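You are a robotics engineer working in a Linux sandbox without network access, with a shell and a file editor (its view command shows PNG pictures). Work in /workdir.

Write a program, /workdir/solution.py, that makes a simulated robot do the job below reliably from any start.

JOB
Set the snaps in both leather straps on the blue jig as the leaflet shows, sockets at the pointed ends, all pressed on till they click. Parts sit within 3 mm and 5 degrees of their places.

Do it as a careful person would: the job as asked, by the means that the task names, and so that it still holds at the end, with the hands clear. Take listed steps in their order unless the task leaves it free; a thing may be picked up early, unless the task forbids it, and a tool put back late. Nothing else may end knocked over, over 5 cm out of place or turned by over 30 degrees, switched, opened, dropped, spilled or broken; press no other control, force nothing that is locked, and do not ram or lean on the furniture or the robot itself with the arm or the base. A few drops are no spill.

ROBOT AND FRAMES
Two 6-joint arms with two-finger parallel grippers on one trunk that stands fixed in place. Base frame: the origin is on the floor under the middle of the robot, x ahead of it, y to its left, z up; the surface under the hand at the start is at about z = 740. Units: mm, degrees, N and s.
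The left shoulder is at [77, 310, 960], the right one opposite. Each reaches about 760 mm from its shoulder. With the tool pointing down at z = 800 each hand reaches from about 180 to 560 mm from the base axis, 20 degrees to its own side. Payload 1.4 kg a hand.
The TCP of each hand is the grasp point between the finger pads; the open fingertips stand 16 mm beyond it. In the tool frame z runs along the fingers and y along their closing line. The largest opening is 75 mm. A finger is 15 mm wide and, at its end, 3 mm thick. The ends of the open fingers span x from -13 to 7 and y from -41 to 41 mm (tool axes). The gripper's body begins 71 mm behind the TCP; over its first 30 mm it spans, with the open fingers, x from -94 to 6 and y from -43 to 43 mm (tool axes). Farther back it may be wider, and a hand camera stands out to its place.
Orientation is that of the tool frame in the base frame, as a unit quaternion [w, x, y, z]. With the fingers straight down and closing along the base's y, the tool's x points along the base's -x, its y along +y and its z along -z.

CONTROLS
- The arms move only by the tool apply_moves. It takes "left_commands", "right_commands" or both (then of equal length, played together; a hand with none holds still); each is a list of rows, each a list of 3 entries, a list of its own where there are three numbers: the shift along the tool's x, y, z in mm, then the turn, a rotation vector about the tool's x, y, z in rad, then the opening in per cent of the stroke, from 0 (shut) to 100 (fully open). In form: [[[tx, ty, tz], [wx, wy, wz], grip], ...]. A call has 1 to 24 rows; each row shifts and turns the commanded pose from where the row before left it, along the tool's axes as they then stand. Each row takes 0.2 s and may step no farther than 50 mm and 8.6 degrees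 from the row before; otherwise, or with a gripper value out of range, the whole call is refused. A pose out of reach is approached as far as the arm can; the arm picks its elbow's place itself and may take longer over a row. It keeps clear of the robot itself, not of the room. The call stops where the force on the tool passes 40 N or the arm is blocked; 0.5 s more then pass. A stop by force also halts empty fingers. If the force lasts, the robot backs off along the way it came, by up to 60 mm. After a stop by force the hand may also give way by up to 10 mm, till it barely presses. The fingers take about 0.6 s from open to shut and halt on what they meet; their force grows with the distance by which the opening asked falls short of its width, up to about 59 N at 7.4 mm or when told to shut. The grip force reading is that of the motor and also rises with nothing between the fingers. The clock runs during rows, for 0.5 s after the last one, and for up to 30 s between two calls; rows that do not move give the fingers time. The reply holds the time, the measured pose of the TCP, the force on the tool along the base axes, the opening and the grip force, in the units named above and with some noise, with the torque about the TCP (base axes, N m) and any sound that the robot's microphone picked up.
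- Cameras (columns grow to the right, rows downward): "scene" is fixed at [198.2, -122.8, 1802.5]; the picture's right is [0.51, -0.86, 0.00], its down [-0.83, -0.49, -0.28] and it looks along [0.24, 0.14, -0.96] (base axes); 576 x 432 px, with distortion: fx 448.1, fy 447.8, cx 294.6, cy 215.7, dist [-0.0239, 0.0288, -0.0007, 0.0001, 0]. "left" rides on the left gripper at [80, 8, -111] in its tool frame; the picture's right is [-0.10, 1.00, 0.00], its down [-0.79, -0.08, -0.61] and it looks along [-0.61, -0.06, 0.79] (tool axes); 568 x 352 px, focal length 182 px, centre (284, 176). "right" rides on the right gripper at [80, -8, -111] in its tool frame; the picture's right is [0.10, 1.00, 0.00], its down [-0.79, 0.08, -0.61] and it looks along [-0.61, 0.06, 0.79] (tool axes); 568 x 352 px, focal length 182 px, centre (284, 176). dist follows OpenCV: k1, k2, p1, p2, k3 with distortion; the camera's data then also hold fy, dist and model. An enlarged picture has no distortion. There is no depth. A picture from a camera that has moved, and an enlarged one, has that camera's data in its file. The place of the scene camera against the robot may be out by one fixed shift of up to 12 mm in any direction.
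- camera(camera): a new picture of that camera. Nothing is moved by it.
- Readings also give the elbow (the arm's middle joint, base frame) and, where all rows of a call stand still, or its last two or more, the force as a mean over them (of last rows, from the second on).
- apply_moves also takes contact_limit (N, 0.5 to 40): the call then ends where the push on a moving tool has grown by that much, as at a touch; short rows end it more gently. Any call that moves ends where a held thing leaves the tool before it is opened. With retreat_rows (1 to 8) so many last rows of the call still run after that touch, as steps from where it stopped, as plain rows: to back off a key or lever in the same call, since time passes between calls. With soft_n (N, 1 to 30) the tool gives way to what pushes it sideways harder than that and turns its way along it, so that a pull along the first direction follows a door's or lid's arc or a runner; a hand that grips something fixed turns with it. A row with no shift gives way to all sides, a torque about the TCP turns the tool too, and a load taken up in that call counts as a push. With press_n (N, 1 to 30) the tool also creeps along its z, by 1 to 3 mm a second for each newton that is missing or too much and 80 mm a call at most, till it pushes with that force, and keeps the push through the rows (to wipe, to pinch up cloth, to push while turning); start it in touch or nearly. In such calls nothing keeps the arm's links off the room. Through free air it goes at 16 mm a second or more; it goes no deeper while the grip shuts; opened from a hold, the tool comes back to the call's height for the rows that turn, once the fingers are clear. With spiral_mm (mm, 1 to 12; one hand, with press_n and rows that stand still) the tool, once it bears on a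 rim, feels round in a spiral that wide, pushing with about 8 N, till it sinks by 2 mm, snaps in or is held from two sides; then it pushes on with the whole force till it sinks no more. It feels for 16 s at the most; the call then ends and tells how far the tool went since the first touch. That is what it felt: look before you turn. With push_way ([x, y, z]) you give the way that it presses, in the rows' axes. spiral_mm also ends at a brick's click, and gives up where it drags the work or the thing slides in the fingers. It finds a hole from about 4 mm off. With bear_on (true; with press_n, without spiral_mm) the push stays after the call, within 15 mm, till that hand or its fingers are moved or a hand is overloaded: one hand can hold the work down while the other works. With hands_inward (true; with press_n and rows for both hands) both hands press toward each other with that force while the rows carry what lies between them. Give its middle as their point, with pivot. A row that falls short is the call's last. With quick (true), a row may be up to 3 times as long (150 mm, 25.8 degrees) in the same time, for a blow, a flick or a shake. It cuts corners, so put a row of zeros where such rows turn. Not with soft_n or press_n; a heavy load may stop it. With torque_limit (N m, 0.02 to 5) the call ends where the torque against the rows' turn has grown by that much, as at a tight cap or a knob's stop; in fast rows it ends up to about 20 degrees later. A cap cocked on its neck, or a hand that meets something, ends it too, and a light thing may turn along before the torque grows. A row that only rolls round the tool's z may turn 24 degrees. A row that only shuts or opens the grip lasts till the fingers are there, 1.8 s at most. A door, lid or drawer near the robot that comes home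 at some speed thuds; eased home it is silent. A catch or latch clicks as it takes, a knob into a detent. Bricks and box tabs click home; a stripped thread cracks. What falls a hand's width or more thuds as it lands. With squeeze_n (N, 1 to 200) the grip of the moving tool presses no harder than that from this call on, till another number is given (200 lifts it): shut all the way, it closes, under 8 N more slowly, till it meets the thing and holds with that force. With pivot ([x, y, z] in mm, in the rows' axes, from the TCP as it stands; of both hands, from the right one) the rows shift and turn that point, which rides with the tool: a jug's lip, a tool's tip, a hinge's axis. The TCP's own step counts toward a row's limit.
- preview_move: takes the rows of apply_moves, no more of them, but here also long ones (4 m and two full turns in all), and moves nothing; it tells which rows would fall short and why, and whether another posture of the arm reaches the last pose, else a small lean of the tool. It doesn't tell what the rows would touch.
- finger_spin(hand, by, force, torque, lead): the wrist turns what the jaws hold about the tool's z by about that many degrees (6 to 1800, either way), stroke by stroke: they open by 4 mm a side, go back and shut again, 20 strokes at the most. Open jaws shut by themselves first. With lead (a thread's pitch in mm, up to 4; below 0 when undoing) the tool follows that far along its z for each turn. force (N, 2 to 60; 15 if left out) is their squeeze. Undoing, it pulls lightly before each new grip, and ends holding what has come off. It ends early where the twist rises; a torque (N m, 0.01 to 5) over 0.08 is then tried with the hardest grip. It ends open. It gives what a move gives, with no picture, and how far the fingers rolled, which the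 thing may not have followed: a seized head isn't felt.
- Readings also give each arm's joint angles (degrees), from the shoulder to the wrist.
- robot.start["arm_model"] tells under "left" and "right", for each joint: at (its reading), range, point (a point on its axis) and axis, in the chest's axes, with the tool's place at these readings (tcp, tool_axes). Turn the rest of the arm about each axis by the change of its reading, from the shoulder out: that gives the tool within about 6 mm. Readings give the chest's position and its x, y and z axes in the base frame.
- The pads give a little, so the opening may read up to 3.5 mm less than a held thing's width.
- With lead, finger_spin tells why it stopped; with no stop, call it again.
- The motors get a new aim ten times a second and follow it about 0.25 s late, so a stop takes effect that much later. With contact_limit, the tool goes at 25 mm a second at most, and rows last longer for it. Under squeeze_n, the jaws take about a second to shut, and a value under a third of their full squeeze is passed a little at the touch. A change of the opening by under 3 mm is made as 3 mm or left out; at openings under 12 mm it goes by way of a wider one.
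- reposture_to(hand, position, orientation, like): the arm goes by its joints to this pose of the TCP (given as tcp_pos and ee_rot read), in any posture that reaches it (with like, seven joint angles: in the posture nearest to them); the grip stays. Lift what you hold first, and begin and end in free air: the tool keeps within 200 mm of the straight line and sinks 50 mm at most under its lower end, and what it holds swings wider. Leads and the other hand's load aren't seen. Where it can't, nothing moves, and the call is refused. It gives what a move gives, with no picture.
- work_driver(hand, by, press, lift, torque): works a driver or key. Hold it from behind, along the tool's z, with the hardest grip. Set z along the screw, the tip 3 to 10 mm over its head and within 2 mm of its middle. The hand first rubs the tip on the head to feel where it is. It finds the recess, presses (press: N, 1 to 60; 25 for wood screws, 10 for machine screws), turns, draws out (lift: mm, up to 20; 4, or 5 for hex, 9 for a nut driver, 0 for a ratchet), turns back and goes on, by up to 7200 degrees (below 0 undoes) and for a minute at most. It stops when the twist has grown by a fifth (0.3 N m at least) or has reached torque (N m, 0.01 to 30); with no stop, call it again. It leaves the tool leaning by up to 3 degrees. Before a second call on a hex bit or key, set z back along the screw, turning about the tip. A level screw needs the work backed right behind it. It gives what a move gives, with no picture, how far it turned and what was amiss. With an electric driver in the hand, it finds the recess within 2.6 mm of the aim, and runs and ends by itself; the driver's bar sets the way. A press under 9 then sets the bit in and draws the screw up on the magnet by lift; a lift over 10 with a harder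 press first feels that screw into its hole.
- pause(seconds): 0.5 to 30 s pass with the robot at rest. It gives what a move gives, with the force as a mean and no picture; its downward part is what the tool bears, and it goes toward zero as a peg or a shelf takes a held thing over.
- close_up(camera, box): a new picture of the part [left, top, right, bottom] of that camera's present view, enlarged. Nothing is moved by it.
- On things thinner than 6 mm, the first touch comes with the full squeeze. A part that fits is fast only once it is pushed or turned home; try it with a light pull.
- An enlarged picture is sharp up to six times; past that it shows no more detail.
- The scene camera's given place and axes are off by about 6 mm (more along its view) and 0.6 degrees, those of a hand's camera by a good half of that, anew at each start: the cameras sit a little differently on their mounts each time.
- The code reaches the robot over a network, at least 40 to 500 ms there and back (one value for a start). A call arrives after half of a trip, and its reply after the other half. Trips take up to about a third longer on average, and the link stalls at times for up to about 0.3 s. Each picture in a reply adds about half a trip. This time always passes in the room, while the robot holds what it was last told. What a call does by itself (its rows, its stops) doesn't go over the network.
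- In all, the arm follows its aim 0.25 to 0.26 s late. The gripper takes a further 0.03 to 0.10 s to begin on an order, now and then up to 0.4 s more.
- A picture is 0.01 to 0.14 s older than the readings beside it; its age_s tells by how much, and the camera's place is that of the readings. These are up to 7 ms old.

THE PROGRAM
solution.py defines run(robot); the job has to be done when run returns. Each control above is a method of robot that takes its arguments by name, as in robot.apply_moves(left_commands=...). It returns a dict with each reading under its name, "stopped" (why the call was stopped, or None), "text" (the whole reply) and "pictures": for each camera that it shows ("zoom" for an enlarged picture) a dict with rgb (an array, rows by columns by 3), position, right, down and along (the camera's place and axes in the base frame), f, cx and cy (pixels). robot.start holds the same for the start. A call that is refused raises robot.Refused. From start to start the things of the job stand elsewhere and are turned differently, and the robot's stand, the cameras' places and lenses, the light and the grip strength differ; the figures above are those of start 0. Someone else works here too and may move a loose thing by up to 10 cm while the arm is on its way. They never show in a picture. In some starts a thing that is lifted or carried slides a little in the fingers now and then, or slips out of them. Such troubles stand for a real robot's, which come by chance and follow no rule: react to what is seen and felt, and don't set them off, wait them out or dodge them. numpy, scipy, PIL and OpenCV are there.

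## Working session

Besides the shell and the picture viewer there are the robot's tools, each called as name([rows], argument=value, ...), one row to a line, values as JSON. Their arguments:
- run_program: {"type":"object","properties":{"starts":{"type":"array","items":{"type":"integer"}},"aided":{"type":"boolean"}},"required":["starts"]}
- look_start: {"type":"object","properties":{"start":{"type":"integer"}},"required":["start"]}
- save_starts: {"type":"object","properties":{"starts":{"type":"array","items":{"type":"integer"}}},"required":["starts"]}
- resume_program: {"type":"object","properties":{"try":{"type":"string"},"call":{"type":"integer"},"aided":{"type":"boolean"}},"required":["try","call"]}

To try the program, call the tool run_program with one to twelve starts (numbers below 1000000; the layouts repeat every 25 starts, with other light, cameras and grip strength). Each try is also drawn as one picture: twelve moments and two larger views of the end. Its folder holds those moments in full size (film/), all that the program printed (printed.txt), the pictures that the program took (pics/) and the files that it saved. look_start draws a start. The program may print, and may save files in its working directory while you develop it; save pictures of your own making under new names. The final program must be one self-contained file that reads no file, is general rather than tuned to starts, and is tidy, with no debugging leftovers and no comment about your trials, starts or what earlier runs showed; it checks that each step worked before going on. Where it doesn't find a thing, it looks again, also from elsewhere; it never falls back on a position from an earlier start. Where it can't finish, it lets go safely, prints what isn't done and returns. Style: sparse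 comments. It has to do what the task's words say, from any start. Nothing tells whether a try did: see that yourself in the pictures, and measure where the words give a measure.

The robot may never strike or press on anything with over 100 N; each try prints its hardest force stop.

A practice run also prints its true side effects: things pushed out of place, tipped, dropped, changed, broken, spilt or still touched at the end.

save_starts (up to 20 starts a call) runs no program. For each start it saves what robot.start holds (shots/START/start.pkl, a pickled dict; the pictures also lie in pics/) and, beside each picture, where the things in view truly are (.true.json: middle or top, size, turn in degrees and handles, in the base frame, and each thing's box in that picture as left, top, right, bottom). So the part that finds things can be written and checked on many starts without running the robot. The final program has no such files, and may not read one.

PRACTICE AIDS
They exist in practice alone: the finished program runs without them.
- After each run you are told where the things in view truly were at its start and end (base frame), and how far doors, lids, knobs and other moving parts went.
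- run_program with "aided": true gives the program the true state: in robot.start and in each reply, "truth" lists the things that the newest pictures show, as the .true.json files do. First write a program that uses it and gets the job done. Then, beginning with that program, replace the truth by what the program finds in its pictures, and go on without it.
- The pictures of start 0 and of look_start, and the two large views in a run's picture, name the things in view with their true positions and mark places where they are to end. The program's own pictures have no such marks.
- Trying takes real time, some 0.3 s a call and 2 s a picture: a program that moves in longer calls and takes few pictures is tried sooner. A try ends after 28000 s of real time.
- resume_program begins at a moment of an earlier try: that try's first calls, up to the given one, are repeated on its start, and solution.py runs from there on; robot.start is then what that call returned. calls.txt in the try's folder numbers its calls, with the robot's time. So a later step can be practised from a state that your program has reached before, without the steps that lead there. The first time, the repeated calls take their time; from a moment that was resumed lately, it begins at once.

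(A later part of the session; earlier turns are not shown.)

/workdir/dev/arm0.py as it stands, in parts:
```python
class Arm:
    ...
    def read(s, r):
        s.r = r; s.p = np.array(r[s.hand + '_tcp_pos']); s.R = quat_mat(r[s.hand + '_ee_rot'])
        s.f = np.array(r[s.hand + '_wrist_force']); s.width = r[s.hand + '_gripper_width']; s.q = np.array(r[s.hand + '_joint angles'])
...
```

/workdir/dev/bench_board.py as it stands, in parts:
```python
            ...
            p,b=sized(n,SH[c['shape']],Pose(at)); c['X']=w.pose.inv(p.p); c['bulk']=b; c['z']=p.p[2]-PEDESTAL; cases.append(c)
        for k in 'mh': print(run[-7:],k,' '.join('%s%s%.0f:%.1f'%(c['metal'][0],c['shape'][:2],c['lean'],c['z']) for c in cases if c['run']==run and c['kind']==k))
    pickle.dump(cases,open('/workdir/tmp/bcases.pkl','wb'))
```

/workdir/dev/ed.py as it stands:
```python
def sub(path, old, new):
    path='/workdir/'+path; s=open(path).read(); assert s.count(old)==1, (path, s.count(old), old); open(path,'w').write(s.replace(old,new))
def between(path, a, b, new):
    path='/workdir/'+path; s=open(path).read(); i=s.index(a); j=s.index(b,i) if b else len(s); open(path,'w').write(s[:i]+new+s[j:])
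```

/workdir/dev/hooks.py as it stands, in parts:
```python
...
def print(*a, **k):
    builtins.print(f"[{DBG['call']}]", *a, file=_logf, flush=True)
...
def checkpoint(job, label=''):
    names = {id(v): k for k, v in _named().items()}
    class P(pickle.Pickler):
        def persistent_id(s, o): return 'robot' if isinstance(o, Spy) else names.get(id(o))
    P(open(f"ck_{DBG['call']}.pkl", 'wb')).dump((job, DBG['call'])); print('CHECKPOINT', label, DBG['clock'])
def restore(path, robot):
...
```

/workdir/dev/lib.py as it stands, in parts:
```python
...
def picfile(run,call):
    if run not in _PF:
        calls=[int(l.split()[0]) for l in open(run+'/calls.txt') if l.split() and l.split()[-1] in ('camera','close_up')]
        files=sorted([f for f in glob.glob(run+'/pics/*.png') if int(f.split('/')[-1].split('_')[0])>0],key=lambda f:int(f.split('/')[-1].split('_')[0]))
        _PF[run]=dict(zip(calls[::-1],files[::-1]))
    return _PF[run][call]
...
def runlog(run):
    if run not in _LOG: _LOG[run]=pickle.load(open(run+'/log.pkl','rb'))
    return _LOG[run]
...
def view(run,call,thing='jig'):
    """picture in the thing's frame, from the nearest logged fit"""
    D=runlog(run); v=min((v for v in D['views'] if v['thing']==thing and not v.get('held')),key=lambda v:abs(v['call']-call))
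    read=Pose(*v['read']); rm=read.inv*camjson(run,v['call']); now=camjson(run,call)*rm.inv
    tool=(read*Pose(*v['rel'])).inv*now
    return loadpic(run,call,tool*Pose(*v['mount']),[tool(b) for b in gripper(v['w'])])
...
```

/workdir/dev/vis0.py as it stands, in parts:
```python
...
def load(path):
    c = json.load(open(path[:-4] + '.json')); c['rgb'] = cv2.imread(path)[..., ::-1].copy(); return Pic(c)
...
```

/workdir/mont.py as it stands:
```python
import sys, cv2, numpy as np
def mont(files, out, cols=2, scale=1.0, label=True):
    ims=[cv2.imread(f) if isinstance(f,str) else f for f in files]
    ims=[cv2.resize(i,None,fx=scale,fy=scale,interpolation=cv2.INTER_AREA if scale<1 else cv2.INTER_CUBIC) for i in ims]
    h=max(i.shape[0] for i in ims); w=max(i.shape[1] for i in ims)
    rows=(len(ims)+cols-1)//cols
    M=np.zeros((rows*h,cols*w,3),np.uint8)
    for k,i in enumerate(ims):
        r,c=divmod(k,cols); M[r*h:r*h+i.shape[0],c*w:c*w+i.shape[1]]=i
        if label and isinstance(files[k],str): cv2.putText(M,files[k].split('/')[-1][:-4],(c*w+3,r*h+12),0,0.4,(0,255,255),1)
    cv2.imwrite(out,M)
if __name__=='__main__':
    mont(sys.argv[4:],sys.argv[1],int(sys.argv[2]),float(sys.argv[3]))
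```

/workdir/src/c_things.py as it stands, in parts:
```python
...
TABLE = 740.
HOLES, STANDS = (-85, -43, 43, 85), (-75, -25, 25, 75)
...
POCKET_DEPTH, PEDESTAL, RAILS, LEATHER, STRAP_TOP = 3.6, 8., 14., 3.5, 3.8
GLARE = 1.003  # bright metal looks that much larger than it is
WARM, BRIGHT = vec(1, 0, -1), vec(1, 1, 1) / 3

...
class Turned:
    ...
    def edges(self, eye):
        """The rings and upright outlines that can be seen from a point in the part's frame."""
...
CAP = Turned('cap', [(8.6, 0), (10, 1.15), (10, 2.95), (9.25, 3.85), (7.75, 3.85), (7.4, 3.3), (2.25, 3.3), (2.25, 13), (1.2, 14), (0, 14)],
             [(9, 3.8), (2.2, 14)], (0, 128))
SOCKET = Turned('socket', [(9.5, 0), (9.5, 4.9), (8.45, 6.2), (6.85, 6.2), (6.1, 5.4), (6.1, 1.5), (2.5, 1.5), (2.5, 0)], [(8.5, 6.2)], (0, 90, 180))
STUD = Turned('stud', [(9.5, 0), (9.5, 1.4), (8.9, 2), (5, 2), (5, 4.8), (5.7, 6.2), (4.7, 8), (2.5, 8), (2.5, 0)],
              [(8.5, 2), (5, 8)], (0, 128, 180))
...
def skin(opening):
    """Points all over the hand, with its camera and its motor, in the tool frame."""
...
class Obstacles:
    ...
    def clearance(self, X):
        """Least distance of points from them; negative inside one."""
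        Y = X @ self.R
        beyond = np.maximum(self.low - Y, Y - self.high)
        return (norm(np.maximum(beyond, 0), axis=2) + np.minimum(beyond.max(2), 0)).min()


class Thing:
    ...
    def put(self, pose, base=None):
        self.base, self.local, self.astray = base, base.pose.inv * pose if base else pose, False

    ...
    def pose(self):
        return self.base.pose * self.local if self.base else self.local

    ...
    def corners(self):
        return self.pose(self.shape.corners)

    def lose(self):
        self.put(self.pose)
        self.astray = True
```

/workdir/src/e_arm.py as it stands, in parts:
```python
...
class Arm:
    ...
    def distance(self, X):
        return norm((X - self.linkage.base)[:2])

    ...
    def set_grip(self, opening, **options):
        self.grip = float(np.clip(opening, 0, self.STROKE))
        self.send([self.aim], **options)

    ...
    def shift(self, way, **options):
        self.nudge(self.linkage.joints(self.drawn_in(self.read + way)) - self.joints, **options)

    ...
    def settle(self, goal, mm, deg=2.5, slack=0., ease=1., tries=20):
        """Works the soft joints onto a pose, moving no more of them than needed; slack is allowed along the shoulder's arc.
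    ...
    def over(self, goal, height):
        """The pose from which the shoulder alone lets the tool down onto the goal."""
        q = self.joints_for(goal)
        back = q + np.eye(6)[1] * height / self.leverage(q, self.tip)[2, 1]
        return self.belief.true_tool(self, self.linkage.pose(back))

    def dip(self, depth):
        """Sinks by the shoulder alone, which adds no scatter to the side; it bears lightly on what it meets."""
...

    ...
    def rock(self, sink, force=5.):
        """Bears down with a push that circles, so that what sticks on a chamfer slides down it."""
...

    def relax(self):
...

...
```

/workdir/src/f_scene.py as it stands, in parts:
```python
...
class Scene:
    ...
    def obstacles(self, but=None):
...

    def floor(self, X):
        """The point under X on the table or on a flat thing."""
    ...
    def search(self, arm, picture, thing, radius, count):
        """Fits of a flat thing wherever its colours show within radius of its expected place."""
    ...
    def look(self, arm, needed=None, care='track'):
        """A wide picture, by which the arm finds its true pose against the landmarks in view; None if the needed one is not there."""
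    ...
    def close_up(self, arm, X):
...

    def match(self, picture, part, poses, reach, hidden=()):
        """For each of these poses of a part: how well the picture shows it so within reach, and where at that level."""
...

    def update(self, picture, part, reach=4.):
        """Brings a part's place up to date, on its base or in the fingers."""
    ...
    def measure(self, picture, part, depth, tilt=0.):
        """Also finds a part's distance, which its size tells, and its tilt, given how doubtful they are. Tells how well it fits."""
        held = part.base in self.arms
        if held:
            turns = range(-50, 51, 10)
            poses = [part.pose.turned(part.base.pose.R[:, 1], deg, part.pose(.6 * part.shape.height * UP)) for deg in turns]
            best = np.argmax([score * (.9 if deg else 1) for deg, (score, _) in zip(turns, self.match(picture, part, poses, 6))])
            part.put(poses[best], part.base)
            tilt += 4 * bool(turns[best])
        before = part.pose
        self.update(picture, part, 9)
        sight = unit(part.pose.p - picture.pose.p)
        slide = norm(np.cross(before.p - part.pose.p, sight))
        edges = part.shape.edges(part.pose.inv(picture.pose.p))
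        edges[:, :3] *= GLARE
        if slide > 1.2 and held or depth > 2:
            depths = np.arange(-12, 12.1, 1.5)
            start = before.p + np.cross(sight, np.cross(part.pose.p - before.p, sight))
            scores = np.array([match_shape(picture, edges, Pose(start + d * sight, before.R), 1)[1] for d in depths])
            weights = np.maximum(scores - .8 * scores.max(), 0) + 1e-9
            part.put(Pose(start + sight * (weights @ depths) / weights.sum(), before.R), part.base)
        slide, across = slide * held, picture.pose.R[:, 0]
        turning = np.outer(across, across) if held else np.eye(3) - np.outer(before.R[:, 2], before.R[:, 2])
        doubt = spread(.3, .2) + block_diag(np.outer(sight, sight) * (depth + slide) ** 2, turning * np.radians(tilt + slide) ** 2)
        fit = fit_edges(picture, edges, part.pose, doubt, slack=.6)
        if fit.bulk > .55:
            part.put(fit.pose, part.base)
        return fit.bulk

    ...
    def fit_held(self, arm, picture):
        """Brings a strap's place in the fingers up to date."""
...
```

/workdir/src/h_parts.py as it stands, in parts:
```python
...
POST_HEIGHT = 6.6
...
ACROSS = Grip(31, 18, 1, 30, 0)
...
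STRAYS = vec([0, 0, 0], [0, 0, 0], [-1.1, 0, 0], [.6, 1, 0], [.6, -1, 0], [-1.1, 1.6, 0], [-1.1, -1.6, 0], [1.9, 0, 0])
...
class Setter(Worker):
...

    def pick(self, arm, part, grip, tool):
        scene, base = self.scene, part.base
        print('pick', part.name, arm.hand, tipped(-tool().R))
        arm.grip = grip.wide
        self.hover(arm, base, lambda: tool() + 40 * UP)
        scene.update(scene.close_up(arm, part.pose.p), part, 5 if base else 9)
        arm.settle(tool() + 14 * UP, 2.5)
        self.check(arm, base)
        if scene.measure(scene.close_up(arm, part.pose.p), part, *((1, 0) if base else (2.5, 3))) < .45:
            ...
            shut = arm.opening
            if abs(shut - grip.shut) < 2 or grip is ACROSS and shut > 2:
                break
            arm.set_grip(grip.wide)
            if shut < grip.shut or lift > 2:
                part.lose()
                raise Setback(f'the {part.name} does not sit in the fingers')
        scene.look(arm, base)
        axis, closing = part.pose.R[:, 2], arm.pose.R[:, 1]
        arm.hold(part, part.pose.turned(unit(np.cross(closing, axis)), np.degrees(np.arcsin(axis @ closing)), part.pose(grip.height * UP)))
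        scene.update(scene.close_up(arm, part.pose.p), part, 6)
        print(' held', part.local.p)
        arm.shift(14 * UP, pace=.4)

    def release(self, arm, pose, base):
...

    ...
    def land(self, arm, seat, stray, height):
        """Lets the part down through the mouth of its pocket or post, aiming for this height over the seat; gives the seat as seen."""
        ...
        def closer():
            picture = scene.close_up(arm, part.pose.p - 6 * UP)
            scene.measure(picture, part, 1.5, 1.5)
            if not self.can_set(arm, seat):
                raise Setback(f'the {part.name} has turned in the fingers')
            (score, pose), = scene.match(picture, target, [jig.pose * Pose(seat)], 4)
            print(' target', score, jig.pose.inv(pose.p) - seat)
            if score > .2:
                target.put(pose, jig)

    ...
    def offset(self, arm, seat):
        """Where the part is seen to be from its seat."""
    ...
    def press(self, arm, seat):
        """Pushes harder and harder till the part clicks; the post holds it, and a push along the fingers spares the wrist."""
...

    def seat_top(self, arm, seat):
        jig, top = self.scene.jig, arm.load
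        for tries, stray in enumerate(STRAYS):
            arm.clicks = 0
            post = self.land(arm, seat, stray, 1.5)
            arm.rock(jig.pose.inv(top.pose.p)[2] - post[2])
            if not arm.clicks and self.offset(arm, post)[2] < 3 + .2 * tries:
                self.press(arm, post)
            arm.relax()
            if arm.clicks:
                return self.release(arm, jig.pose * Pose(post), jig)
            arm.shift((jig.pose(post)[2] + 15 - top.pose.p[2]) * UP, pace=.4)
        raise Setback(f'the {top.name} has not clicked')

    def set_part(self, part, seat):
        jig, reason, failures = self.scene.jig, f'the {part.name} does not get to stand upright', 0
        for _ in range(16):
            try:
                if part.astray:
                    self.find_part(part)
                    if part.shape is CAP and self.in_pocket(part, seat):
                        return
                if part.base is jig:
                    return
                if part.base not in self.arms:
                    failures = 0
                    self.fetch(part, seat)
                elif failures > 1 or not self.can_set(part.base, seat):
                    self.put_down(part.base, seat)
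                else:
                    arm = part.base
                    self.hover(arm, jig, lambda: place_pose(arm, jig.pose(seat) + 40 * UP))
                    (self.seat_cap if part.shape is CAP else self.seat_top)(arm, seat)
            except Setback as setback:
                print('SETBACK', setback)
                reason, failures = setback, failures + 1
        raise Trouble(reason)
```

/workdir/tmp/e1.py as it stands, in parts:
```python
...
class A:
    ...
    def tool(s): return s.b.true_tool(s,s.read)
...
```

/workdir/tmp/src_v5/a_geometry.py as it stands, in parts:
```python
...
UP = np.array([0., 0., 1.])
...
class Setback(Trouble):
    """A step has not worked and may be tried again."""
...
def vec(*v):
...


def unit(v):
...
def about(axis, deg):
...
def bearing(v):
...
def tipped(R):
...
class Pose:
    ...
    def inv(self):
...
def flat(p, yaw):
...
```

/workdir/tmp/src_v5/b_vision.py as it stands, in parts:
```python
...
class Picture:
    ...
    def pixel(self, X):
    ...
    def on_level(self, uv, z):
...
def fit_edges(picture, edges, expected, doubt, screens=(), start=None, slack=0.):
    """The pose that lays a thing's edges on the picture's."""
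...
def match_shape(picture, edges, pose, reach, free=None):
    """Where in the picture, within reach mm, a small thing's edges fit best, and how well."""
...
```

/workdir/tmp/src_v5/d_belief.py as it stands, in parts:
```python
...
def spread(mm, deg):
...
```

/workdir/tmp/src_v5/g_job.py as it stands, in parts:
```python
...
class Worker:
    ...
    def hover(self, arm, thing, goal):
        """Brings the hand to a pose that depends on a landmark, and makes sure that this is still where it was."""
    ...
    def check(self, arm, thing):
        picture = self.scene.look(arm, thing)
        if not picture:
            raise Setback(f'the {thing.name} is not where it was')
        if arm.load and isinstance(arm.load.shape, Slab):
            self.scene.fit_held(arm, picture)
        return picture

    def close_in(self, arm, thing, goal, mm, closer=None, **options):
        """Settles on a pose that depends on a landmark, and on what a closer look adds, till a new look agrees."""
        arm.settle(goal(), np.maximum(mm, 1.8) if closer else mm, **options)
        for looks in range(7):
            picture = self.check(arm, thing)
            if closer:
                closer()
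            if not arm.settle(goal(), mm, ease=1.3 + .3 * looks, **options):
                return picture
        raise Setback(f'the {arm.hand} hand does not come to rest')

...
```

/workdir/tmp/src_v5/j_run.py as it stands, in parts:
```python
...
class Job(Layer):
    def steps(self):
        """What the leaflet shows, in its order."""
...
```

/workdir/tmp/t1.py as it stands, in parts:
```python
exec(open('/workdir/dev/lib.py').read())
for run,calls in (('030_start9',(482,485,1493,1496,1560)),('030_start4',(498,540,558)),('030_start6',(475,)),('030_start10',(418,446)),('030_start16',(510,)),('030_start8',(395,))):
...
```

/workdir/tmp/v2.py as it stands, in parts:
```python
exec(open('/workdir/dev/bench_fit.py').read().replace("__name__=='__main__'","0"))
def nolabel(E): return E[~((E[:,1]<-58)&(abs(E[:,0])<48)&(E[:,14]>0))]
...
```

```bash
cd /workdir && cat dev/bench_depth.py; for r in 030_start16 030_start4 030_start6 030_start8 030_start10 031_start9; do echo $r; python3 - $r <<'E'
import sys,re
cur=None;out=[]
for l in open(f'/workdir/runs/{sys.argv[1]}/log.txt'):
    if ' held [' in l: cur=[]; out.append(cur)
    m=re.search(r'measure (\w+) (\w+) \[(.*?)\]',l)
    if m and cur is not None:
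        x,y,z=map(float,m[3].split()); 
        if not cur: cur.append(m[1][0]+m[2])
        cur.append((x*x+z*z)**.5*(1 if x>0 else -1))
    if 'SEEN' in l or 'press' in l or 'pick' in l: cur=None
print(' '.join(f"{c[0]}:{sum(c[1:]):.1f}/{len(c)-1}" for c in out if c))
E
done
```

```text
__name__='x'
exec(open('/workdir/dev/bench_fit.py').read())
def ringdepth(c,r=10.5):
    pic=view(c['run'],c['call']+1); at=c['at']; s=unit(at-pic.pose.p)
    E=circle(vec(0,0,0),r,90,step=BRIGHT)
    f=fit_edges(pic,E,Pose(at),spread((3,3,.01),.01),[c['held']],slack=3.5)
    for _ in range(2): f=fit_edges(pic,E,f.pose,spread(.5,.3)+block_diag(np.outer(s,s)*400,np.zeros((3,3))),[c['held']],slack=1)
    return norm(f.pose.p-pic.pose.p),norm(at-pic.pose.p),f.bulk,np.degrees(np.arcsin(-s[2])),bearing(s)
def widedepth(c,E=None,mm=6,deg=2):
    pic=view(c['run'],c['call']); E0,S=model(c['step']); E=E0 if E is None else E
    A=carried(-pic.pose.p); doubt=A@spread(mm,deg)@A.T; f=fit_edges(pic,E,Pose(),doubt,S+[c['held']],slack=1.5)
    f=fit_edges(pic,E,f.pose,doubt,S+[c['held']],slack=1.5)
    return norm(f.pose(c['at'])-pic.pose.p),f.bulk
if sys.argv[-1]=='go':
  for run in RUNS:
    print(run[-8:],end=' ')
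    for c in cases:
        if c['run']==run and c['step']<8:
            d,old,b,el,be=ringdepth(c); w,wb=widedepth(c); print('| %.1f %.1f e%.0f b%.0f'%(d-old,d-w,el,be),end=' ')
    print()
030_start16
bcap:-0.2/2 bcap:-0.4/6 bcap:-0.7/3 bcap:-1.5/5 ncap:-0.9/3 ncap:-0.6/3 ncap:-1.9/4 ncap:-2.0/3 bsocket:1.7/5 bsocket:1.7/2 bstud:1.2/2 bstud:0.7/2 nsocket:0.7/3 nsocket:0.7/2 nstud:0.9/2 nstud:0.7/2
030_start4
bcap:0.2/3 bcap:-0.3/3 bcap:0.3/4 bcap:-0.9/3 ncap:-2.1/3 ncap:-0.2/4 ncap:-0.6/3 ncap:-0.7/4 bsocket:0.6/2 bsocket:0.9/2 bstud:0.5/3 bstud:0.0/3 bstud:0.6/3 bstud:2.2/4 nsocket:0.9/2 nsocket:0.7/1 nstud:-0.7/2 nstud:0.2/1
030_start6
bcap:-3.8/4 bcap:-0.5/2 bcap:-0.6/3 bcap:-1.3/3 ncap:0.1/3 ncap:-0.0/2 ncap:-0.4/3 ncap:-1.4/5 bsocket:1.1/3 bsocket:0.6/1 bstud:3.2/4 bstud:-1.3/4 bstud:1.6/3 nsocket:0.5/2 nsocket:0.4/3 nstud:0.8/2 nstud:0.2/1
030_start8
bcap:-0.1/4 bcap:-0.4/3 bcap:-0.8/2 bcap:-1.9/3 ncap:-0.2/3 ncap:-0.4/2 ncap:-0.7/3 ncap:-0.4/3 bsocket:0.4/2 bsocket:0.9/2 bstud:1.4/3 bstud:1.1/3 nsocket:0.8/2 nsocket:0.5/2 nstud:0.6/3 nstud:1.4/3
030_start10
bcap:-2.5/3 bcap:-1.4/3 bcap:-0.8/2 bcap:-0.6/3 ncap:-0.7/2 ncap:-1.0/3 ncap:-0.4/3 ncap:-0.4/3 bsocket:1.2/4 bsocket:0.4/3 bstud:0.9/2 bstud:6.5/6 bstud:0.6/3 nsocket:2.4/4 nsocket:0.6/2 nstud:0.5/3 nstud:0.9/3
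031_start9
bsocket:2.2/6 bsocket:2.1/5 bstud:0.5/4 bstud:0.6/2 nsocket:1.2/2 nsocket:2.4/4 nstud:1.5/4 nstud:1.5/3
```

```bash
cd /workdir && cat > dev/bench_size.py <<'E'
exec(open('/workdir/dev/lib.py').read())
import re
SH={'cap':CAP,'socket':SOCKET,'stud':STUD}
def cases(runs):
    for run in runs:
        R='runs/'+run; name=None
        for l in open(R+'/log.txt'):
            m=re.match(r'\[(\d+)\] pick (\w+) (\w+) (\w+) ([\d.]+)',l)
            if m: name=m; first=True
            if 'SETBACK' in l: name=None; skip=True
            if '====' in l: skip=False
            if name and not skip and re.match(r'\[\d+\]  held \[',l): yield R,int(l[1:l.index(']')]),name[2],SH[name[3]],float(name[5]),'held'
def depth(R,c,shape):
    pic=view(R,c,'board'); pic.free[3:-3,3:-3]=pic.free[3:-3,3:-3]
    mid=pic.on_level(pic.centre+0,12); c0=json.load(open(picfile(R,c)[:-4]+'.json')); mid=pic.on_level(vec(*pic.rgb.shape[1::-1])/2,12)
    at=min((vec(x,y,8) for x in STANDS for y in (-26,26)),key=lambda p:norm(p-mid)); p=Pose(at)
    E=shape.edges(p.inv(pic.pose.p)); uv,s=match_shape(pic,E,p,5); p0=p=Pose(pic.on_level(uv,8)); sight=unit(p.p-pic.pose.p)
    for _ in range(4):
        f=fit_edges(pic,E,p,spread(.3,.2)+block_diag(np.outer(sight,sight)*25,np.zeros((3,3))),slack=.6); p=f.pose
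    # level-based distance along the fitted ray
    q=pic.on_level(pic.pixel(p.p),8)
    return norm(p.p-pic.pose.p)-norm(q-pic.pose.p),f.bulk,(q-at)[:2]
if __name__=='__main__':
    out={}
    for R,c,metal,shape,lean,kind in cases(sys.argv[1:]):
        d,b,off=depth(R,c,shape); out.setdefault((shape.name,metal),[]).append((lean,d,b))
    for k,v in out.items():
        v=np.array(sorted(v)); A=np.c_[np.ones(len(v)),v[:,0]-20]; co=np.linalg.lstsq(A,v[:,1],rcond=None)[0]
        print(k,len(v),'mean %.2f sd %.2f'%(v[:,1].mean(),v[:,1].std()),'fit',co,'res %.2f'%np.std(v[:,1]-A@co),' '.join('%.0f:%.1f'%tuple(x[:2]) for x in v))
E
python3 dev/bench_size.py 030_start16 030_start4 030_start6 030_start8 030_start9 030_start10 031_start9
```

```text
('cap', 'brass') 24 mean -2.52 sd 1.74 fit [-2.39 -0.1 ] res 1.50 10:-6.1 10:-1.2 10:-1.0 10:-1.0 10:-0.7 10:-0.7 14:-2.7 14:-1.4 16:-1.0 16:-0.9 18:-3.0 18:-2.0 22:-2.4 24:-1.9 28:-2.5 28:-2.4 28:-1.6 28:-1.6 32:-7.6 32:-3.8 32:-3.7 32:-3.0 32:-2.8 36:-5.5
('cap', 'nickel') 24 mean -1.47 sd 0.81 fit [-1.63 -0.06] res 0.69 10:-1.6 10:-1.6 10:-1.5 10:-1.2 10:-1.2 10:-1.2 10:-1.1 10:-0.7 10:-0.6 12:-3.2 12:-0.3 14:-1.3 16:-1.1 16:-0.6 18:-1.1 20:-0.7 22:-0.8 24:-2.3 24:-1.1 26:-2.1 28:-2.3 28:-1.9 30:-3.3 32:-2.7
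('socket', 'brass') 12 mean -0.87 sd 0.60 fit [-0.71  0.05] res 0.35 10:-2.1 10:-1.4 10:-0.9 10:-0.7 12:-1.4 12:-1.2 14:-0.7 16:-0.8 18:-0.7 22:-0.5 32:-0.4 38:0.4
('stud', 'brass') 12 mean 2.68 sd 1.96 fit [1.69 0.17] res 1.57 10:-1.6 16:-0.0 18:4.2 26:3.8 28:1.6 28:2.5 28:3.2 28:6.2 32:1.9 32:2.9 32:3.2 32:4.1
('socket', 'nickel') 12 mean -0.69 sd 0.82 fit [-0.44  0.09] res 0.42 10:-1.5 10:-1.5 10:-1.3 10:-1.1 10:-1.0 10:-0.7 16:-2.0 22:-0.2 24:-0.2 24:0.1 28:0.4 32:0.7
('stud', 'nickel') 11 mean 1.54 sd 2.09 fit [1.65 0.2 ] res 1.53 10:-0.7 10:-0.3 10:0.1 16:0.7 18:0.3 20:0.6 22:5.4 24:0.6 26:4.7 28:1.1 30:4.4
```

```bash
cd /workdir && cat > dev/bench_truth.py <<'E'
exec(open('/workdir/dev/lib.py').read())
import re
def V(s): return np.array(s.split(),float)
rows=[]
for run in sys.argv[1:]:
    R='runs/'+run; D=runlog(R); L=open(R+'/log.txt').read().split('\n'); steps=[]
    for l in L:
        c=int(l[1:l.index(']')]) if l.startswith('[') else 0
        m=re.search(r'==== (\d+) (\w+) (cap|socket|stud) \((.*)\)',l)
        if '====' in l: cur=None
        if m: cur=dict(name=f'{m[2]} snap {m[3]}',kind=m[3],seat=V(m[4].replace(',',' ')),over=[],drift=0); steps.append(cur)
        if not steps or cur is None: continue
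        m=re.search(r'pick \w+ \w+ (\w+) ([\d.]+)',l)
        if m: cur.update(hand=m[1],lean=float(m[2]),drift=0)
        if ' held [' in l: cur['drift']=0
        m=re.search(r'measure \w+ \w+ \[(.*?)\]',l)
        if m: x,y,z=V(m[1]); cur['drift']+=np.hypot(x,z)*np.sign(x)
        m=re.search(r' over \[(.*?)\]',l)
        if m: cur['over'].append((c,V(m[1]),cur['drift'],cur['hand'],cur['lean']))
        if 'CHECKPOINT' in l: cur['end']=c
    T=lambda c:D['replies'].get(c,(0,0,{}))[2].get('truth') or []
    jig=next(t for c in sorted(D['replies']) for t in T(c) if t['name']=='snap jig'); J=flat((*jig['centre'][:2],755.8),jig['yaw'])
    print(run)
    for s in steps:
        if 'end' not in s: continue
        seat=J(s['seat']); fin=[t['centre'] for c in range(s['end']-3,s['end']+400) for t in T(c) if t['name']==s['name'] and norm(vec(*t['centre'])-seat)<9]
        if not fin: continue
        fin=np.mean(fin,0); fin[2]=seat[2]+dict(cap=7,socket=3.1,stud=4)[s['kind']]
        for c,off,drift,hand,lean in s['over']:
            t=[t['centre'] for t in T(c) if t['name']==s['name'] and norm(vec(*t['centre'])-fin-15*UP)<9]
            if not t: continue
            out=about(2,-bearing(seat-vec(60,300 if hand=='left' else -300,0))); e=out@(J.R@off-(t[0]-fin)); el=np.radians(54-lean)
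            along=e[0]*np.cos(el)-e[2]*np.sin(el); rows.append((s['kind'],hand,lean,along,drift,*e))
            print('  %s %s %2.0f'%(s['name'][0]+s['kind'],hand[0],lean),e,'along %.1f drift %.1f'%(along,drift)) if s['kind']!='cap' else 0
for k in ('cap','socket','stud'):
    a=np.array([r[2:] for r in rows if r[0]==k]); print(k,len(a),'along %.2f+-%.2f'%(a[:,1].mean(),a[:,1].std()),'without drift %.2f+-%.2f'%((a[:,1]-a[:,2]).mean(),(a[:,1]-a[:,2]).std()),'xyz',a[:,3:].mean(0),a[:,3:].std(0))
E
python3 dev/bench_truth.py 030_start16 030_start4 030_start6 030_start8 030_start9 030_start10 031_start9
```

```text
030_start16
  bsocket l 12 [-0.45  0.24 -0.08] along -0.3 drift 1.7
  bsocket l 16 [0.52 0.86 0.36] along 0.2 drift 1.7
  bstud l 28 [-0.84  0.8   1.32] along -1.3 drift 1.2
  bstud l 32 [-1.12  0.12  1.59] along -1.6 drift 0.7
  nsocket r 10 [-0.25  0.12 -0.86] along 0.4 drift 0.7
030_start4
  bsocket l 10 [ 2.32 -0.81  0.01] along 1.7 drift 0.6
  bsocket l 10 [ 0.37 -0.76 -0.55] along 0.6 drift 0.9
  bstud l 10 [ 0.84 -0.32 -0.4 ] along 0.9 drift 0.5
  bstud l 10 [ 0.45  0.03 -1.39] along 1.3 drift 0.0
  bstud l 10 [-0.37 -0.31 -0.93] along 0.4 drift 0.6
  bstud l 10 [ 0.49 -0.29 -1.21] along 1.2 drift 0.9
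  bstud l 10 [-0.24 -0.44 -0.89] along 0.4 drift 0.7
  bstud l 16 [ 2.53 -0.26 -1.03] along 2.6 drift 2.2
  nsocket r 24 [1.82 1.01 0.1 ] along 1.5 drift 0.7
030_start6
  bsocket l 10 [ 1.59  0.1  -1.16] along 1.9 drift 1.1
  bsocket l 14 [ 2.48 -0.18 -0.59] along 2.3 drift 0.6
  bstud l 28 [ 5.73 -0.78 -3.11] along 6.5 drift 3.2
  bstud l 28 [ 5.12 -0.4  -3.05] along 5.9 drift 3.7
  bstud l 28 [ 5.03 -0.76 -3.49] along 6.1 drift 4.4
  bstud l 28 [ 6.74 -0.12 -3.02] along 7.4 drift 4.8
  bstud l 28 [ 4.56 -0.1  -1.86] along 4.9 drift -1.3
  bstud l 32 [ 1.63 -0.14 -0.78] along 1.8 drift 1.6
  nsocket r 10 [ 1.85 -0.08 -0.06] along 1.4 drift 0.4
030_start8
  bsocket l 10 [ 0.62  0.49 -0.8 ] along 1.0 drift 0.4
  bsocket l 12 [ 1.33  0.88 -0.22] along 1.1 drift 0.9
  bstud l 26 [ 1.94  0.27 -0.15] along 1.8 drift 1.4
  bstud l 32 [ 1.21 -0.65 -0.5 ] along 1.3 drift 1.1
  nsocket r 10 [ 0.97  0.45 -0.41] along 1.0 drift 0.5
030_start9
030_start10
  bsocket l 38 [ 2.36 -0.68 -0.84] along 2.5 drift 1.2
  bsocket l 32 [ 2.13 -0.4  -0.76] along 2.3 drift 0.4
  bstud l 28 [ 2.78 -1.06 -0.75] along 2.8 drift 0.9
  bstud l 18 [ 5.32 -1.28 -3.82] along 6.6 drift 6.5
  bstud r 10 [ 0.35  0.76 -1.19] along 1.1 drift 0.6
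  nsocket r 16 [ 2.21  0.27 -0.62] along 2.1 drift 0.6
031_start9
  bsocket l 18 [ 2.58  1.02 -1.8 ] along 3.1 drift 2.2
  bsocket l 22 [ 1.75 -0.29 -1.22] along 2.1 drift 2.1
  bstud l 28 [ 1.37  0.38 -0.94] along 1.6 drift 0.5
  bstud l 32 [ 1.68 -0.22 -0.48] along 1.7 drift 0.6
  nsocket r 28 [ 1.   -0.63  0.23] along 0.8 drift 2.3
  nstud r 18 [ 1.49 -0.78  0.86] along 0.7 drift 1.4
cap 54 along 0.50+-0.60 without drift 1.55+-1.30 xyz [ 0.47 -0.08 -0.19] [0.54 0.48 0.39]
socket 18 along 1.44+-0.87 without drift 0.39+-1.09 xyz [ 1.4   0.09 -0.52] [0.91 0.6  0.55]
stud 22 along 2.46+-2.54 without drift 0.81+-1.79 xyz [ 2.12 -0.25 -1.15] [2.26 0.51 1.42]
```

```bash
cd /workdir && python3 - <<'E'
exec(open('/workdir/dev/ed.py').read())
sub('src/c_things.py',"GLARE = 1.003  # bright metal looks that much larger than it is\n","")
sub('src/f_scene.py',"        edges[:, :3] *= GLARE\n","")
sub('src/g_job.py','''        picture = self.scene.look(arm, thing)
        if not picture:
            raise Setback(f'the {thing.name} is not where it was')
        if arm.load and isinstance(arm.load.shape, Slab):
            self.scene.fit_held(arm, picture)
        return picture
''','''        picture = self.scene.look(arm, thing)
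        if not picture:
            raise Setback(f'the {thing.name} is not where it was')
        if arm.load and isinstance(arm.load.shape, Slab):
            self.scene.fit_held(arm, picture)
''')
sub('src/g_job.py','''            picture = self.check(arm, thing)
            if closer:
                closer()
            if not arm.settle(goal(), mm, ease=1.3 + .3 * looks, **options):
                return picture
''','''            if thing:
                self.check(arm, thing)
            if closer:
                closer()
            if not arm.settle(goal(), mm, ease=1.3 + .3 * looks, **options):
                return
''')
between('src/h_parts.py','    def pick(self','        axis, closing =','''    def feel_table(self, arm, part, tool):
        """Touches the table on either side of a loose part to learn its level, by which the camera tells its distance."""
        scene, opening = self.scene, max(arm.grip, ACROSS.wide)
        above = lambda pose: pose(skin(opening))[:, 2].min() - part.corners[:, 2].min()
        touch = tool() + -above(tool()) * UP
        if scene.floor(part.pose.p)[2] == TABLE and scene.obstacles(part).clearance(touch(skin(opening))) > 3:
            arm.grip = opening
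            arm.settle(arm.over(touch, 7), 1.5)
            arm.dip(15)
            print(' table', above(arm.pose), part.corners[:, 2].min())
            part.put(part.pose + (above(arm.pose) + .4) * UP)
            arm.shift(8 * UP)

    def pick(self, arm, part, grip, tool):
        scene, base = self.scene, part.base
        print('pick', part.name, arm.hand, tipped(-tool().R))
        arm.grip = grip.wide
        self.hover(arm, base, lambda: tool() + 40 * UP)
        follow = lambda reach=9: scene.update(scene.close_up(arm, part.pose.p), part, reach)
        follow(5 if base else 9)
        self.close_in(arm, base, lambda: tool() + 14 * UP, 2.5)
        if scene.measure(scene.close_up(arm, part.pose.p), part, *((0, 0) if base else (2.5, 3))) < .45:
            part.lose()
            raise Setback(f'the {part.name} does not stand as it did')
        if not base:
            self.feel_table(arm, part, tool)
            follow()
        for lift in (0, 1.2, 2.4):
            self.close_in(arm, base, lambda: tool() + lift * UP, (1.4, 1.4, 1), None if base else follow)
            print(' at', arm.pose.p - tool().p)
            arm.set_grip(0, squeeze_n=grip.squeeze)
            print(' shut', arm.opening)
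            shut = arm.opening
            if abs(shut - grip.shut) < 2 or grip is ACROSS and shut > 2:
                break
            arm.set_grip(grip.wide)
            if shut < grip.shut or lift > 2:
                part.lose()
                raise Setback(f'the {part.name} does not sit in the fingers')
        if base:
            scene.look(arm, base)
''')
sub('src/h_parts.py','''        scene.update(scene.close_up(arm, part.pose.p), part, 6)
        print(' held\'''','''        follow(6)
        print(' held\'''')
sub('src/h_parts.py',"            scene.measure(picture, part, 1.5, 1.5)\n","            scene.measure(picture, part, 1.5 if part.shape is CAP else 0, 1.5)\n")
between('src/h_parts.py','    def seat_top(','    def set_part','''    def perched(self, arm, post, lenience=0.):
        """Whether the part rests on the tip of its post. If so its height is known, and with it its distance from the camera."""
        jig, top, off = self.scene.jig, arm.load, self.offset(arm, post)
        sight = unit(top.pose.p - (arm.pose * arm.mount).p) @ jig.pose.R
        on_axis = off[2] - sight[2] * (off[:2] @ sight[:2]) / (sight[:2] @ sight[:2])
        print(' on axis %.1f' % on_axis)
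        if max(on_axis, off[2] - .5) < 3.7 + lenience:
            return False
        top.put(top.pose + jig.pose.R @ sight * np.clip(.7 * (POST_HEIGHT - .4 - off[2]) / sight[2], -3, 3), arm)
        return True

    def seat_top(self, arm, seat):
        jig, top = self.scene.jig, arm.load
        for tries, stray in enumerate(STRAYS):
            arm.clicks = 0
            post = self.land(arm, seat, stray, 1.5)
            arm.rock(jig.pose.inv(top.pose.p)[2] - post[2])
            threaded = arm.clicks or not self.perched(arm, post, .1 * tries)
            if threaded:
                self.press(arm, post)
            arm.relax()
            if arm.clicks:
                return self.release(arm, jig.pose * Pose(post), jig)
            if threaded:
                self.perched(arm, post, -.5)
            arm.shift((jig.pose(post)[2] + 15 - top.pose.p[2]) * UP, pace=.4)
        raise Setback(f'the {top.name} has not clicked')

''')
E
grep -n "self.check(\|close_in(" src/*.py | grep "=" | grep -v "deg=\|slack=" ; ./mk.sh
```

```text
src/g_job.py:77:    def close_in(self, arm, thing, goal, mm, closer=None, **options):
```

run_program(starts=[12,19,1,5,11,13], aided=true)

```text
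start 12: the program ran to its end; ended at 1414 s after 915 calls; force stops 0; side effects: none; picture: runs/032_start12/film.png
truly, at the start (base frame, mm): snap jig middle [481.0, -153.0, 751.0], turned 87.0 degrees; brass snap cap middle [439.0, 236.0, 767.0], turned -64.0 degrees; brass snap cap middle [461.0, 191.0, 767.0], turned -64.0 degrees; brass snap cap middle [484.0, 146.0, 767.0], turned -64.0 degrees; brass snap cap middle [506.0, 101.0, 767.0], turned -64.0 degrees; brown leather strap middle [597.0, -178.0, 756.0], turned -98.0 degrees; nickel snap cap middle [425.0, -380.0, 767.0], turned -68.0 degrees; nickel snap cap middle [444.0, -427.0, 767.0], turned -68.0 degrees; nickel snap cap middle [463.0, -473.0, 767.0], turned -68.0 degrees; nickel snap cap middle [481.0, -519.0, 767.0], turned -68.0 degrees; black leather strap middle [661.0, -187.0, 756.0], turned -98.0 degrees; brass snap socket middle [530.0, 169.0, 763.0], turned -64.0 degrees; brass snap socket middle [486.0, 259.0, 763.0], turned -64.0 degrees; brass snap stud middle [552.0, 125.0, 764.0], turned -64.0 degrees; brass snap stud middle [508.0, 214.0, 764.0], turned -64.0 degrees; nickel snap socket middle [511.0, -454.0, 763.0], turned -68.0 degrees
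truly, at the end (base frame, mm): snap jig middle [481.0, -153.0, 751.0], turned 87.0 degrees; brass snap cap middle [463.0, -67.0, 759.0], turned -110.0 degrees; brown leather strap middle [457.0, -161.0, 758.0], turned 87.0 degrees; nickel snap cap middle [514.0, -112.0, 759.0], turned -21.0 degrees; nickel snap cap middle [517.0, -70.0, 759.0], turned -19.0 degrees; black leather strap middle [510.0, -164.0, 758.0], turned 86.0 degrees; brass snap socket middle [453.0, -236.0, 764.0], turned -123.0 degrees; brass snap socket middle [455.0, -194.0, 764.0], turned -122.0 degrees; brass snap stud middle [460.0, -108.0, 764.0], turned -89.0 degrees; brass snap stud middle [463.0, -67.0, 764.0], turned -127.0 degrees; nickel snap socket middle [509.0, -198.0, 764.0], turned -38.0 degrees; nickel snap socket middle [505.0, -239.0, 764.0], turned -59.0 degrees; nickel snap stud middle [517.0, -70.0, 764.0], turned -18.0 degrees; nickel snap stud middle [514.0, -112.0, 764.0], turned -44.0 degrees; nickel parts board middle [476.0, -440.0, 752.0], turned -68.0 degrees; brass parts board middle [494.0, 180.0, 752.0], turned -63.0 degrees
ALL DONE

start 19: the program ran to its end; ended at 1304 s after 896 calls; force stops 0; side effects: none; picture: runs/032_start19/film.png
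truly, at the start (base frame, mm): snap jig middle [484.0, -131.0, 751.0], turned 47.0 degrees; brass snap cap middle [615.0, 222.0, 767.0], turned -121.0 degrees; brass snap cap middle [589.0, 179.0, 767.0], turned -121.0 degrees; brass snap cap middle [563.0, 136.0, 767.0], turned -121.0 degrees; brass snap cap middle [538.0, 93.0, 767.0], turned -121.0 degrees; brown leather strap middle [679.0, -117.0, 756.0], turned -91.0 degrees; nickel snap cap middle [448.0, -362.0, 767.0], turned -59.0 degrees; nickel snap cap middle [474.0, -404.0, 767.0], turned -59.0 degrees; nickel snap cap middle [499.0, -447.0, 767.0], turned -59.0 degrees; nickel snap cap middle [525.0, -490.0, 767.0], turned -59.0 degrees; black leather strap middle [743.0, -119.0, 756.0], turned -91.0 degrees; brass snap socket middle [608.0, 109.0, 763.0], turned -121.0 degrees; brass snap socket middle [659.0, 195.0, 763.0], turned -121.0 degrees; brass snap stud middle [583.0, 67.0, 764.0], turned -121.0 degrees; brass snap stud middle [634.0, 152.0, 764.0], turned -121.0 degrees; nickel snap socket middle [544.0, -420.0, 763.0], turned -59.0 degrees
truly, at the end (base frame, mm): snap jig middle [484.0, -131.0, 751.0], turned 47.0 degrees; brown leather strap middle [460.0, -121.0, 758.0], turned 47.0 degrees; nickel snap cap middle [449.0, -214.0, 759.0], turned -32.0 degrees; nickel snap cap middle [477.0, -184.0, 759.0], turned -29.0 degrees; nickel snap cap middle [536.0, -120.0, 759.0], turned -29.0 degrees; black leather strap middle [500.0, -158.0, 758.0], turned 48.0 degrees; brass snap socket middle [408.0, -177.0, 764.0], turned -166.0 degrees; brass snap socket middle [437.0, -146.0, 764.0], turned -161.0 degrees; brass snap stud middle [496.0, -83.0, 764.0], turned -141.0 degrees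; brass snap stud middle [524.0, -53.0, 764.0], turned -150.0 degrees; nickel snap socket middle [477.0, -184.0, 764.0], turned -30.0 degrees; nickel snap socket middle [449.0, -214.0, 764.0], turned -43.0 degrees; nickel snap stud middle [564.0, -89.0, 764.0], turned -18.0 degrees; nickel snap stud middle [536.0, -120.0, 764.0], turned -28.0 degrees; nickel parts board middle [508.0, -412.0, 752.0], turned -59.0 degrees; brass parts board middle [599.0, 144.0, 752.0], turned -121.0 degrees
ALL DONE

start 1: the program ran to its end; ended at 1845 s after 953 calls; force stops 0; side effects: none; picture: runs/032_start1/film.png
truly, at the start (base frame, mm): snap jig middle [561.0, 0.0, 751.0], turned -90.0 degrees; brass snap cap middle [544.0, 362.0, 767.0], turned -111.0 degrees; brass snap cap middle [525.0, 316.0, 767.0], turned -111.0 degrees; brass snap cap middle [507.0, 269.0, 767.0], turned -111.0 degrees; brass snap cap middle [489.0, 223.0, 767.0], turned -111.0 degrees; brown leather strap middle [676.0, -65.0, 756.0], turned -81.0 degrees; nickel snap cap middle [430.0, -219.0, 767.0], turned -66.0 degrees; nickel snap cap middle [451.0, -265.0, 767.0], turned -66.0 degrees; nickel snap cap middle [471.0, -311.0, 767.0], turned -66.0 degrees; nickel snap cap middle [492.0, -356.0, 767.0], turned -66.0 degrees; black leather strap middle [740.0, -55.0, 756.0], turned -81.0 degrees; brass snap socket middle [556.0, 250.0, 763.0], turned -111.0 degrees; brass snap socket middle [592.0, 343.0, 763.0], turned -111.0 degrees; brass snap stud middle [537.0, 204.0, 764.0], turned -111.0 degrees; brass snap stud middle [574.0, 297.0, 764.0], turned -111.0 degrees; nickel snap socket middle [519.0, -289.0, 763.0], turned -66.0 degrees
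truly, at the end (base frame, mm): snap jig middle [561.0, 0.0, 751.0], turned -90.0 degrees; brown leather strap middle [585.0, 9.0, 758.0], turned -90.0 degrees; nickel snap cap middle [532.0, 44.0, 759.0], turned -47.0 degrees; nickel snap cap middle [531.0, -43.0, 759.0], turned -48.0 degrees; nickel snap cap middle [532.0, -85.0, 759.0], turned -46.0 degrees; black leather strap middle [531.0, 9.0, 758.0], turned -90.0 degrees; brass snap socket middle [585.0, 85.0, 764.0], turned -135.0 degrees; brass snap socket middle [585.0, 43.0, 764.0], turned -142.0 degrees; brass snap stud middle [585.0, -43.0, 764.0], turned -138.0 degrees; brass snap stud middle [586.0, -85.0, 764.0], turned -179.0 degrees; nickel snap socket middle [532.0, 44.0, 764.0], turned -31.0 degrees; nickel snap socket middle [531.0, 86.0, 764.0], turned -32.0 degrees; nickel snap stud middle [532.0, -85.0, 764.0], turned -39.0 degrees; nickel snap stud middle [531.0, -43.0, 764.0], turned -41.0 degrees; nickel parts board middle [484.0, -277.0, 752.0], turned -66.0 degrees; brass parts board middle [540.0, 283.0, 752.0], turned -111.0 degrees
ALL DONE

start 5: the program ran to its end; ended at 1318 s after 779 calls; force stops 0; side effects: none; picture: runs/032_start5/film.png
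truly, at the start (base frame, mm): snap jig middle [511.0, -50.0, 751.0], turned -90.0 degrees; brass snap cap middle [495.0, 361.0, 767.0], turned -104.0 degrees; brass snap cap middle [483.0, 312.0, 767.0], turned -104.0 degrees; brass snap cap middle [472.0, 264.0, 767.0], turned -104.0 degrees; brass snap cap middle [460.0, 215.0, 767.0], turned -104.0 degrees; brown leather strap middle [619.0, 13.0, 756.0], turned -94.0 degrees; nickel snap cap middle [466.0, -271.0, 767.0], turned -119.0 degrees; nickel snap cap middle [441.0, -315.0, 767.0], turned -119.0 degrees; nickel snap cap middle [417.0, -358.0, 767.0], turned -119.0 degrees; nickel snap cap middle [392.0, -402.0, 767.0], turned -119.0 degrees; black leather strap middle [683.0, 9.0, 756.0], turned -94.0 degrees; brass snap socket middle [522.0, 251.0, 763.0], turned -104.0 degrees; brass snap socket middle [546.0, 349.0, 763.0], turned -104.0 degrees; brass snap stud middle [510.0, 203.0, 764.0], turned -104.0 degrees; brass snap stud middle [534.0, 300.0, 764.0], turned -104.0 degrees; nickel snap socket middle [462.0, -384.0, 763.0], turned -119.0 degrees
truly, at the end (base frame, mm): snap jig middle [511.0, -50.0, 751.0], turned -90.0 degrees; brass snap cap middle [536.0, -7.0, 759.0], turned -135.0 degrees; brown leather strap middle [535.0, -41.0, 758.0], turned -90.0 degrees; nickel snap cap middle [480.0, -94.0, 759.0], turned -78.0 degrees; nickel snap cap middle [481.0, -136.0, 759.0], turned -79.0 degrees; black leather strap middle [481.0, -41.0, 758.0], turned -90.0 degrees; brass snap socket middle [535.0, 35.0, 764.0], turned -128.0 degrees; brass snap socket middle [536.0, -7.0, 764.0], turned -145.0 degrees; brass snap stud middle [535.0, -93.0, 764.0], turned -132.0 degrees; brass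 snap stud middle [535.0, -135.0, 764.0], turned -156.0 degrees; nickel snap socket middle [482.0, -7.0, 764.0], turned -79.0 degrees; nickel snap socket middle [481.0, 36.0, 764.0], turned -75.0 degrees; nickel snap stud middle [481.0, -136.0, 764.0], turned -87.0 degrees; nickel snap stud middle [480.0, -94.0, 764.0], turned -86.0 degrees; nickel parts board middle [452.0, -349.0, 752.0], turned -119.0 degrees; brass parts board middle [503.0, 282.0, 752.0], turned -104.0 degrees
ALL DONE

start 11: the program ran to its end; ended at 3331 s after 3412 calls; force stops 0; side effects: none; picture: runs/032_start11/film.png
truly, at the start (base frame, mm): snap jig middle [477.0, -14.0, 751.0], turned 104.0 degrees; brass snap cap middle [427.0, 357.0, 767.0], turned -69.0 degrees; brass snap cap middle [445.0, 310.0, 767.0], turned -69.0 degrees; brass snap cap middle [462.0, 264.0, 767.0], turned -69.0 degrees; brass snap cap middle [480.0, 217.0, 767.0], turned -69.0 degrees; brown leather strap middle [612.0, -13.0, 756.0], turned -88.0 degrees; nickel snap cap middle [517.0, -259.0, 767.0], turned -69.0 degrees; nickel snap cap middle [535.0, -306.0, 767.0], turned -69.0 degrees; nickel snap cap middle [552.0, -353.0, 767.0], turned -69.0 degrees; nickel snap cap middle [570.0, -400.0, 767.0], turned -69.0 degrees; black leather strap middle [676.0, -11.0, 756.0], turned -88.0 degrees; brass snap socket middle [511.0, 282.0, 763.0], turned -69.0 degrees; brass snap socket middle [476.0, 376.0, 763.0], turned -69.0 degrees; brass snap stud middle [529.0, 235.0, 764.0], turned -69.0 degrees; brass snap stud middle [493.0, 329.0, 764.0], turned -69.0 degrees; nickel snap socket middle [601.0, -335.0, 763.0], turned -69.0 degrees
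truly, at the end (base frame, mm): snap jig middle [477.0, -14.0, 751.0], turned 104.0 degrees; brass snap cap middle [433.0, 63.0, 759.0], turned -113.0 degrees; brass snap cap middle [464.0, -61.0, 759.0], turned -105.0 degrees; brass snap cap middle [475.0, -102.0, 759.0], turned -111.0 degrees; brown leather strap middle [457.0, -28.0, 758.0], turned 104.0 degrees; nickel snap cap middle [527.0, -89.0, 759.0], turned -50.0 degrees; nickel snap cap middle [516.0, -49.0, 759.0], turned -40.0 degrees; nickel snap cap middle [495.0, 35.0, 759.0], turned -23.0 degrees; nickel snap cap middle [485.0, 76.0, 759.0], turned -18.0 degrees; black leather strap middle [318.0, 116.0, 742.0], turned -146.0 degrees; brass snap socket middle [511.0, 282.0, 763.0], turned -69.0 degrees; brass snap socket middle [476.0, 376.0, 763.0], turned -69.0 degrees; brass snap stud middle [529.0, 235.0, 764.0], turned -69.0 degrees; brass snap stud middle [493.0, 329.0, 764.0], turned -69.0 degrees; nickel snap socket middle [601.0, -335.0, 763.0], turned -69.0 degrees; nickel snap socket middle [566.0, -241.0, 763.0], turned -69.0 degrees
FAILED 3409 <run_path>.Trouble: the left hand does not come to rest

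start 13: the program ran to its end; ended at 1194 s after 786 calls; force stops 0; side effects: none; picture: runs/032_start13/film.png
truly, at the start (base frame, mm): snap jig middle [437.0, -40.0, 751.0], turned -128.0 degrees; brass snap cap middle [485.0, 337.0, 767.0], turned -87.0 degrees; brass snap cap middle [488.0, 287.0, 767.0], turned -87.0 degrees; brass snap cap middle [490.0, 237.0, 767.0], turned -87.0 degrees; brass snap cap middle [492.0, 187.0, 767.0], turned -87.0 degrees; brown leather strap middle [613.0, -45.0, 756.0], turned -88.0 degrees; nickel snap cap middle [594.0, -257.0, 767.0], turned -94.0 degrees; nickel snap cap middle [590.0, -307.0, 767.0], turned -94.0 degrees; nickel snap cap middle [586.0, -357.0, 767.0], turned -94.0 degrees; nickel snap cap middle [582.0, -407.0, 767.0], turned -94.0 degrees; black leather strap middle [677.0, -43.0, 756.0], turned -88.0 degrees; brass snap socket middle [542.0, 239.0, 763.0], turned -87.0 degrees; brass snap socket middle [537.0, 339.0, 763.0], turned -87.0 degrees; brass snap stud middle [544.0, 189.0, 764.0], turned -87.0 degrees; brass snap stud middle [539.0, 289.0, 764.0], turned -87.0 degrees; nickel snap socket middle [638.0, -361.0, 763.0], turned -94.0 degrees
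truly, at the end (base frame, mm): snap jig middle [437.0, -40.0, 751.0], turned -128.0 degrees; brass snap cap middle [483.0, -20.0, 759.0], turned -115.0 degrees; brown leather strap middle [462.0, -47.0, 758.0], turned -128.0 degrees; nickel snap cap middle [388.0, -55.0, 759.0], turned -55.0 degrees; nickel snap cap middle [362.0, -88.0, 759.0], turned -55.0 degrees; black leather strap middle [419.0, -14.0, 758.0], turned -128.0 degrees; brass snap socket middle [508.0, 13.0, 764.0], turned -99.0 degrees; brass snap socket middle [483.0, -20.0, 764.0], turned -130.0 degrees; brass snap stud middle [430.0, -88.0, 764.0], turned -116.0 degrees; brass snap stud middle [404.0, -121.0, 764.0], turned -136.0 degrees; nickel snap socket middle [441.0, 13.0, 764.0], turned -45.0 degrees; nickel snap socket middle [467.0, 46.0, 764.0], turned -57.0 degrees; nickel snap stud middle [362.0, -88.0, 764.0], turned -45.0 degrees; nickel snap stud middle [388.0, -55.0, 764.0], turned -57.0 degrees; brass parts board middle [515.0, 263.0, 752.0], turned -87.0 degrees; nickel parts board middle [614.0, -335.0, 752.0], turned -95.0 degrees
ALL DONE
```

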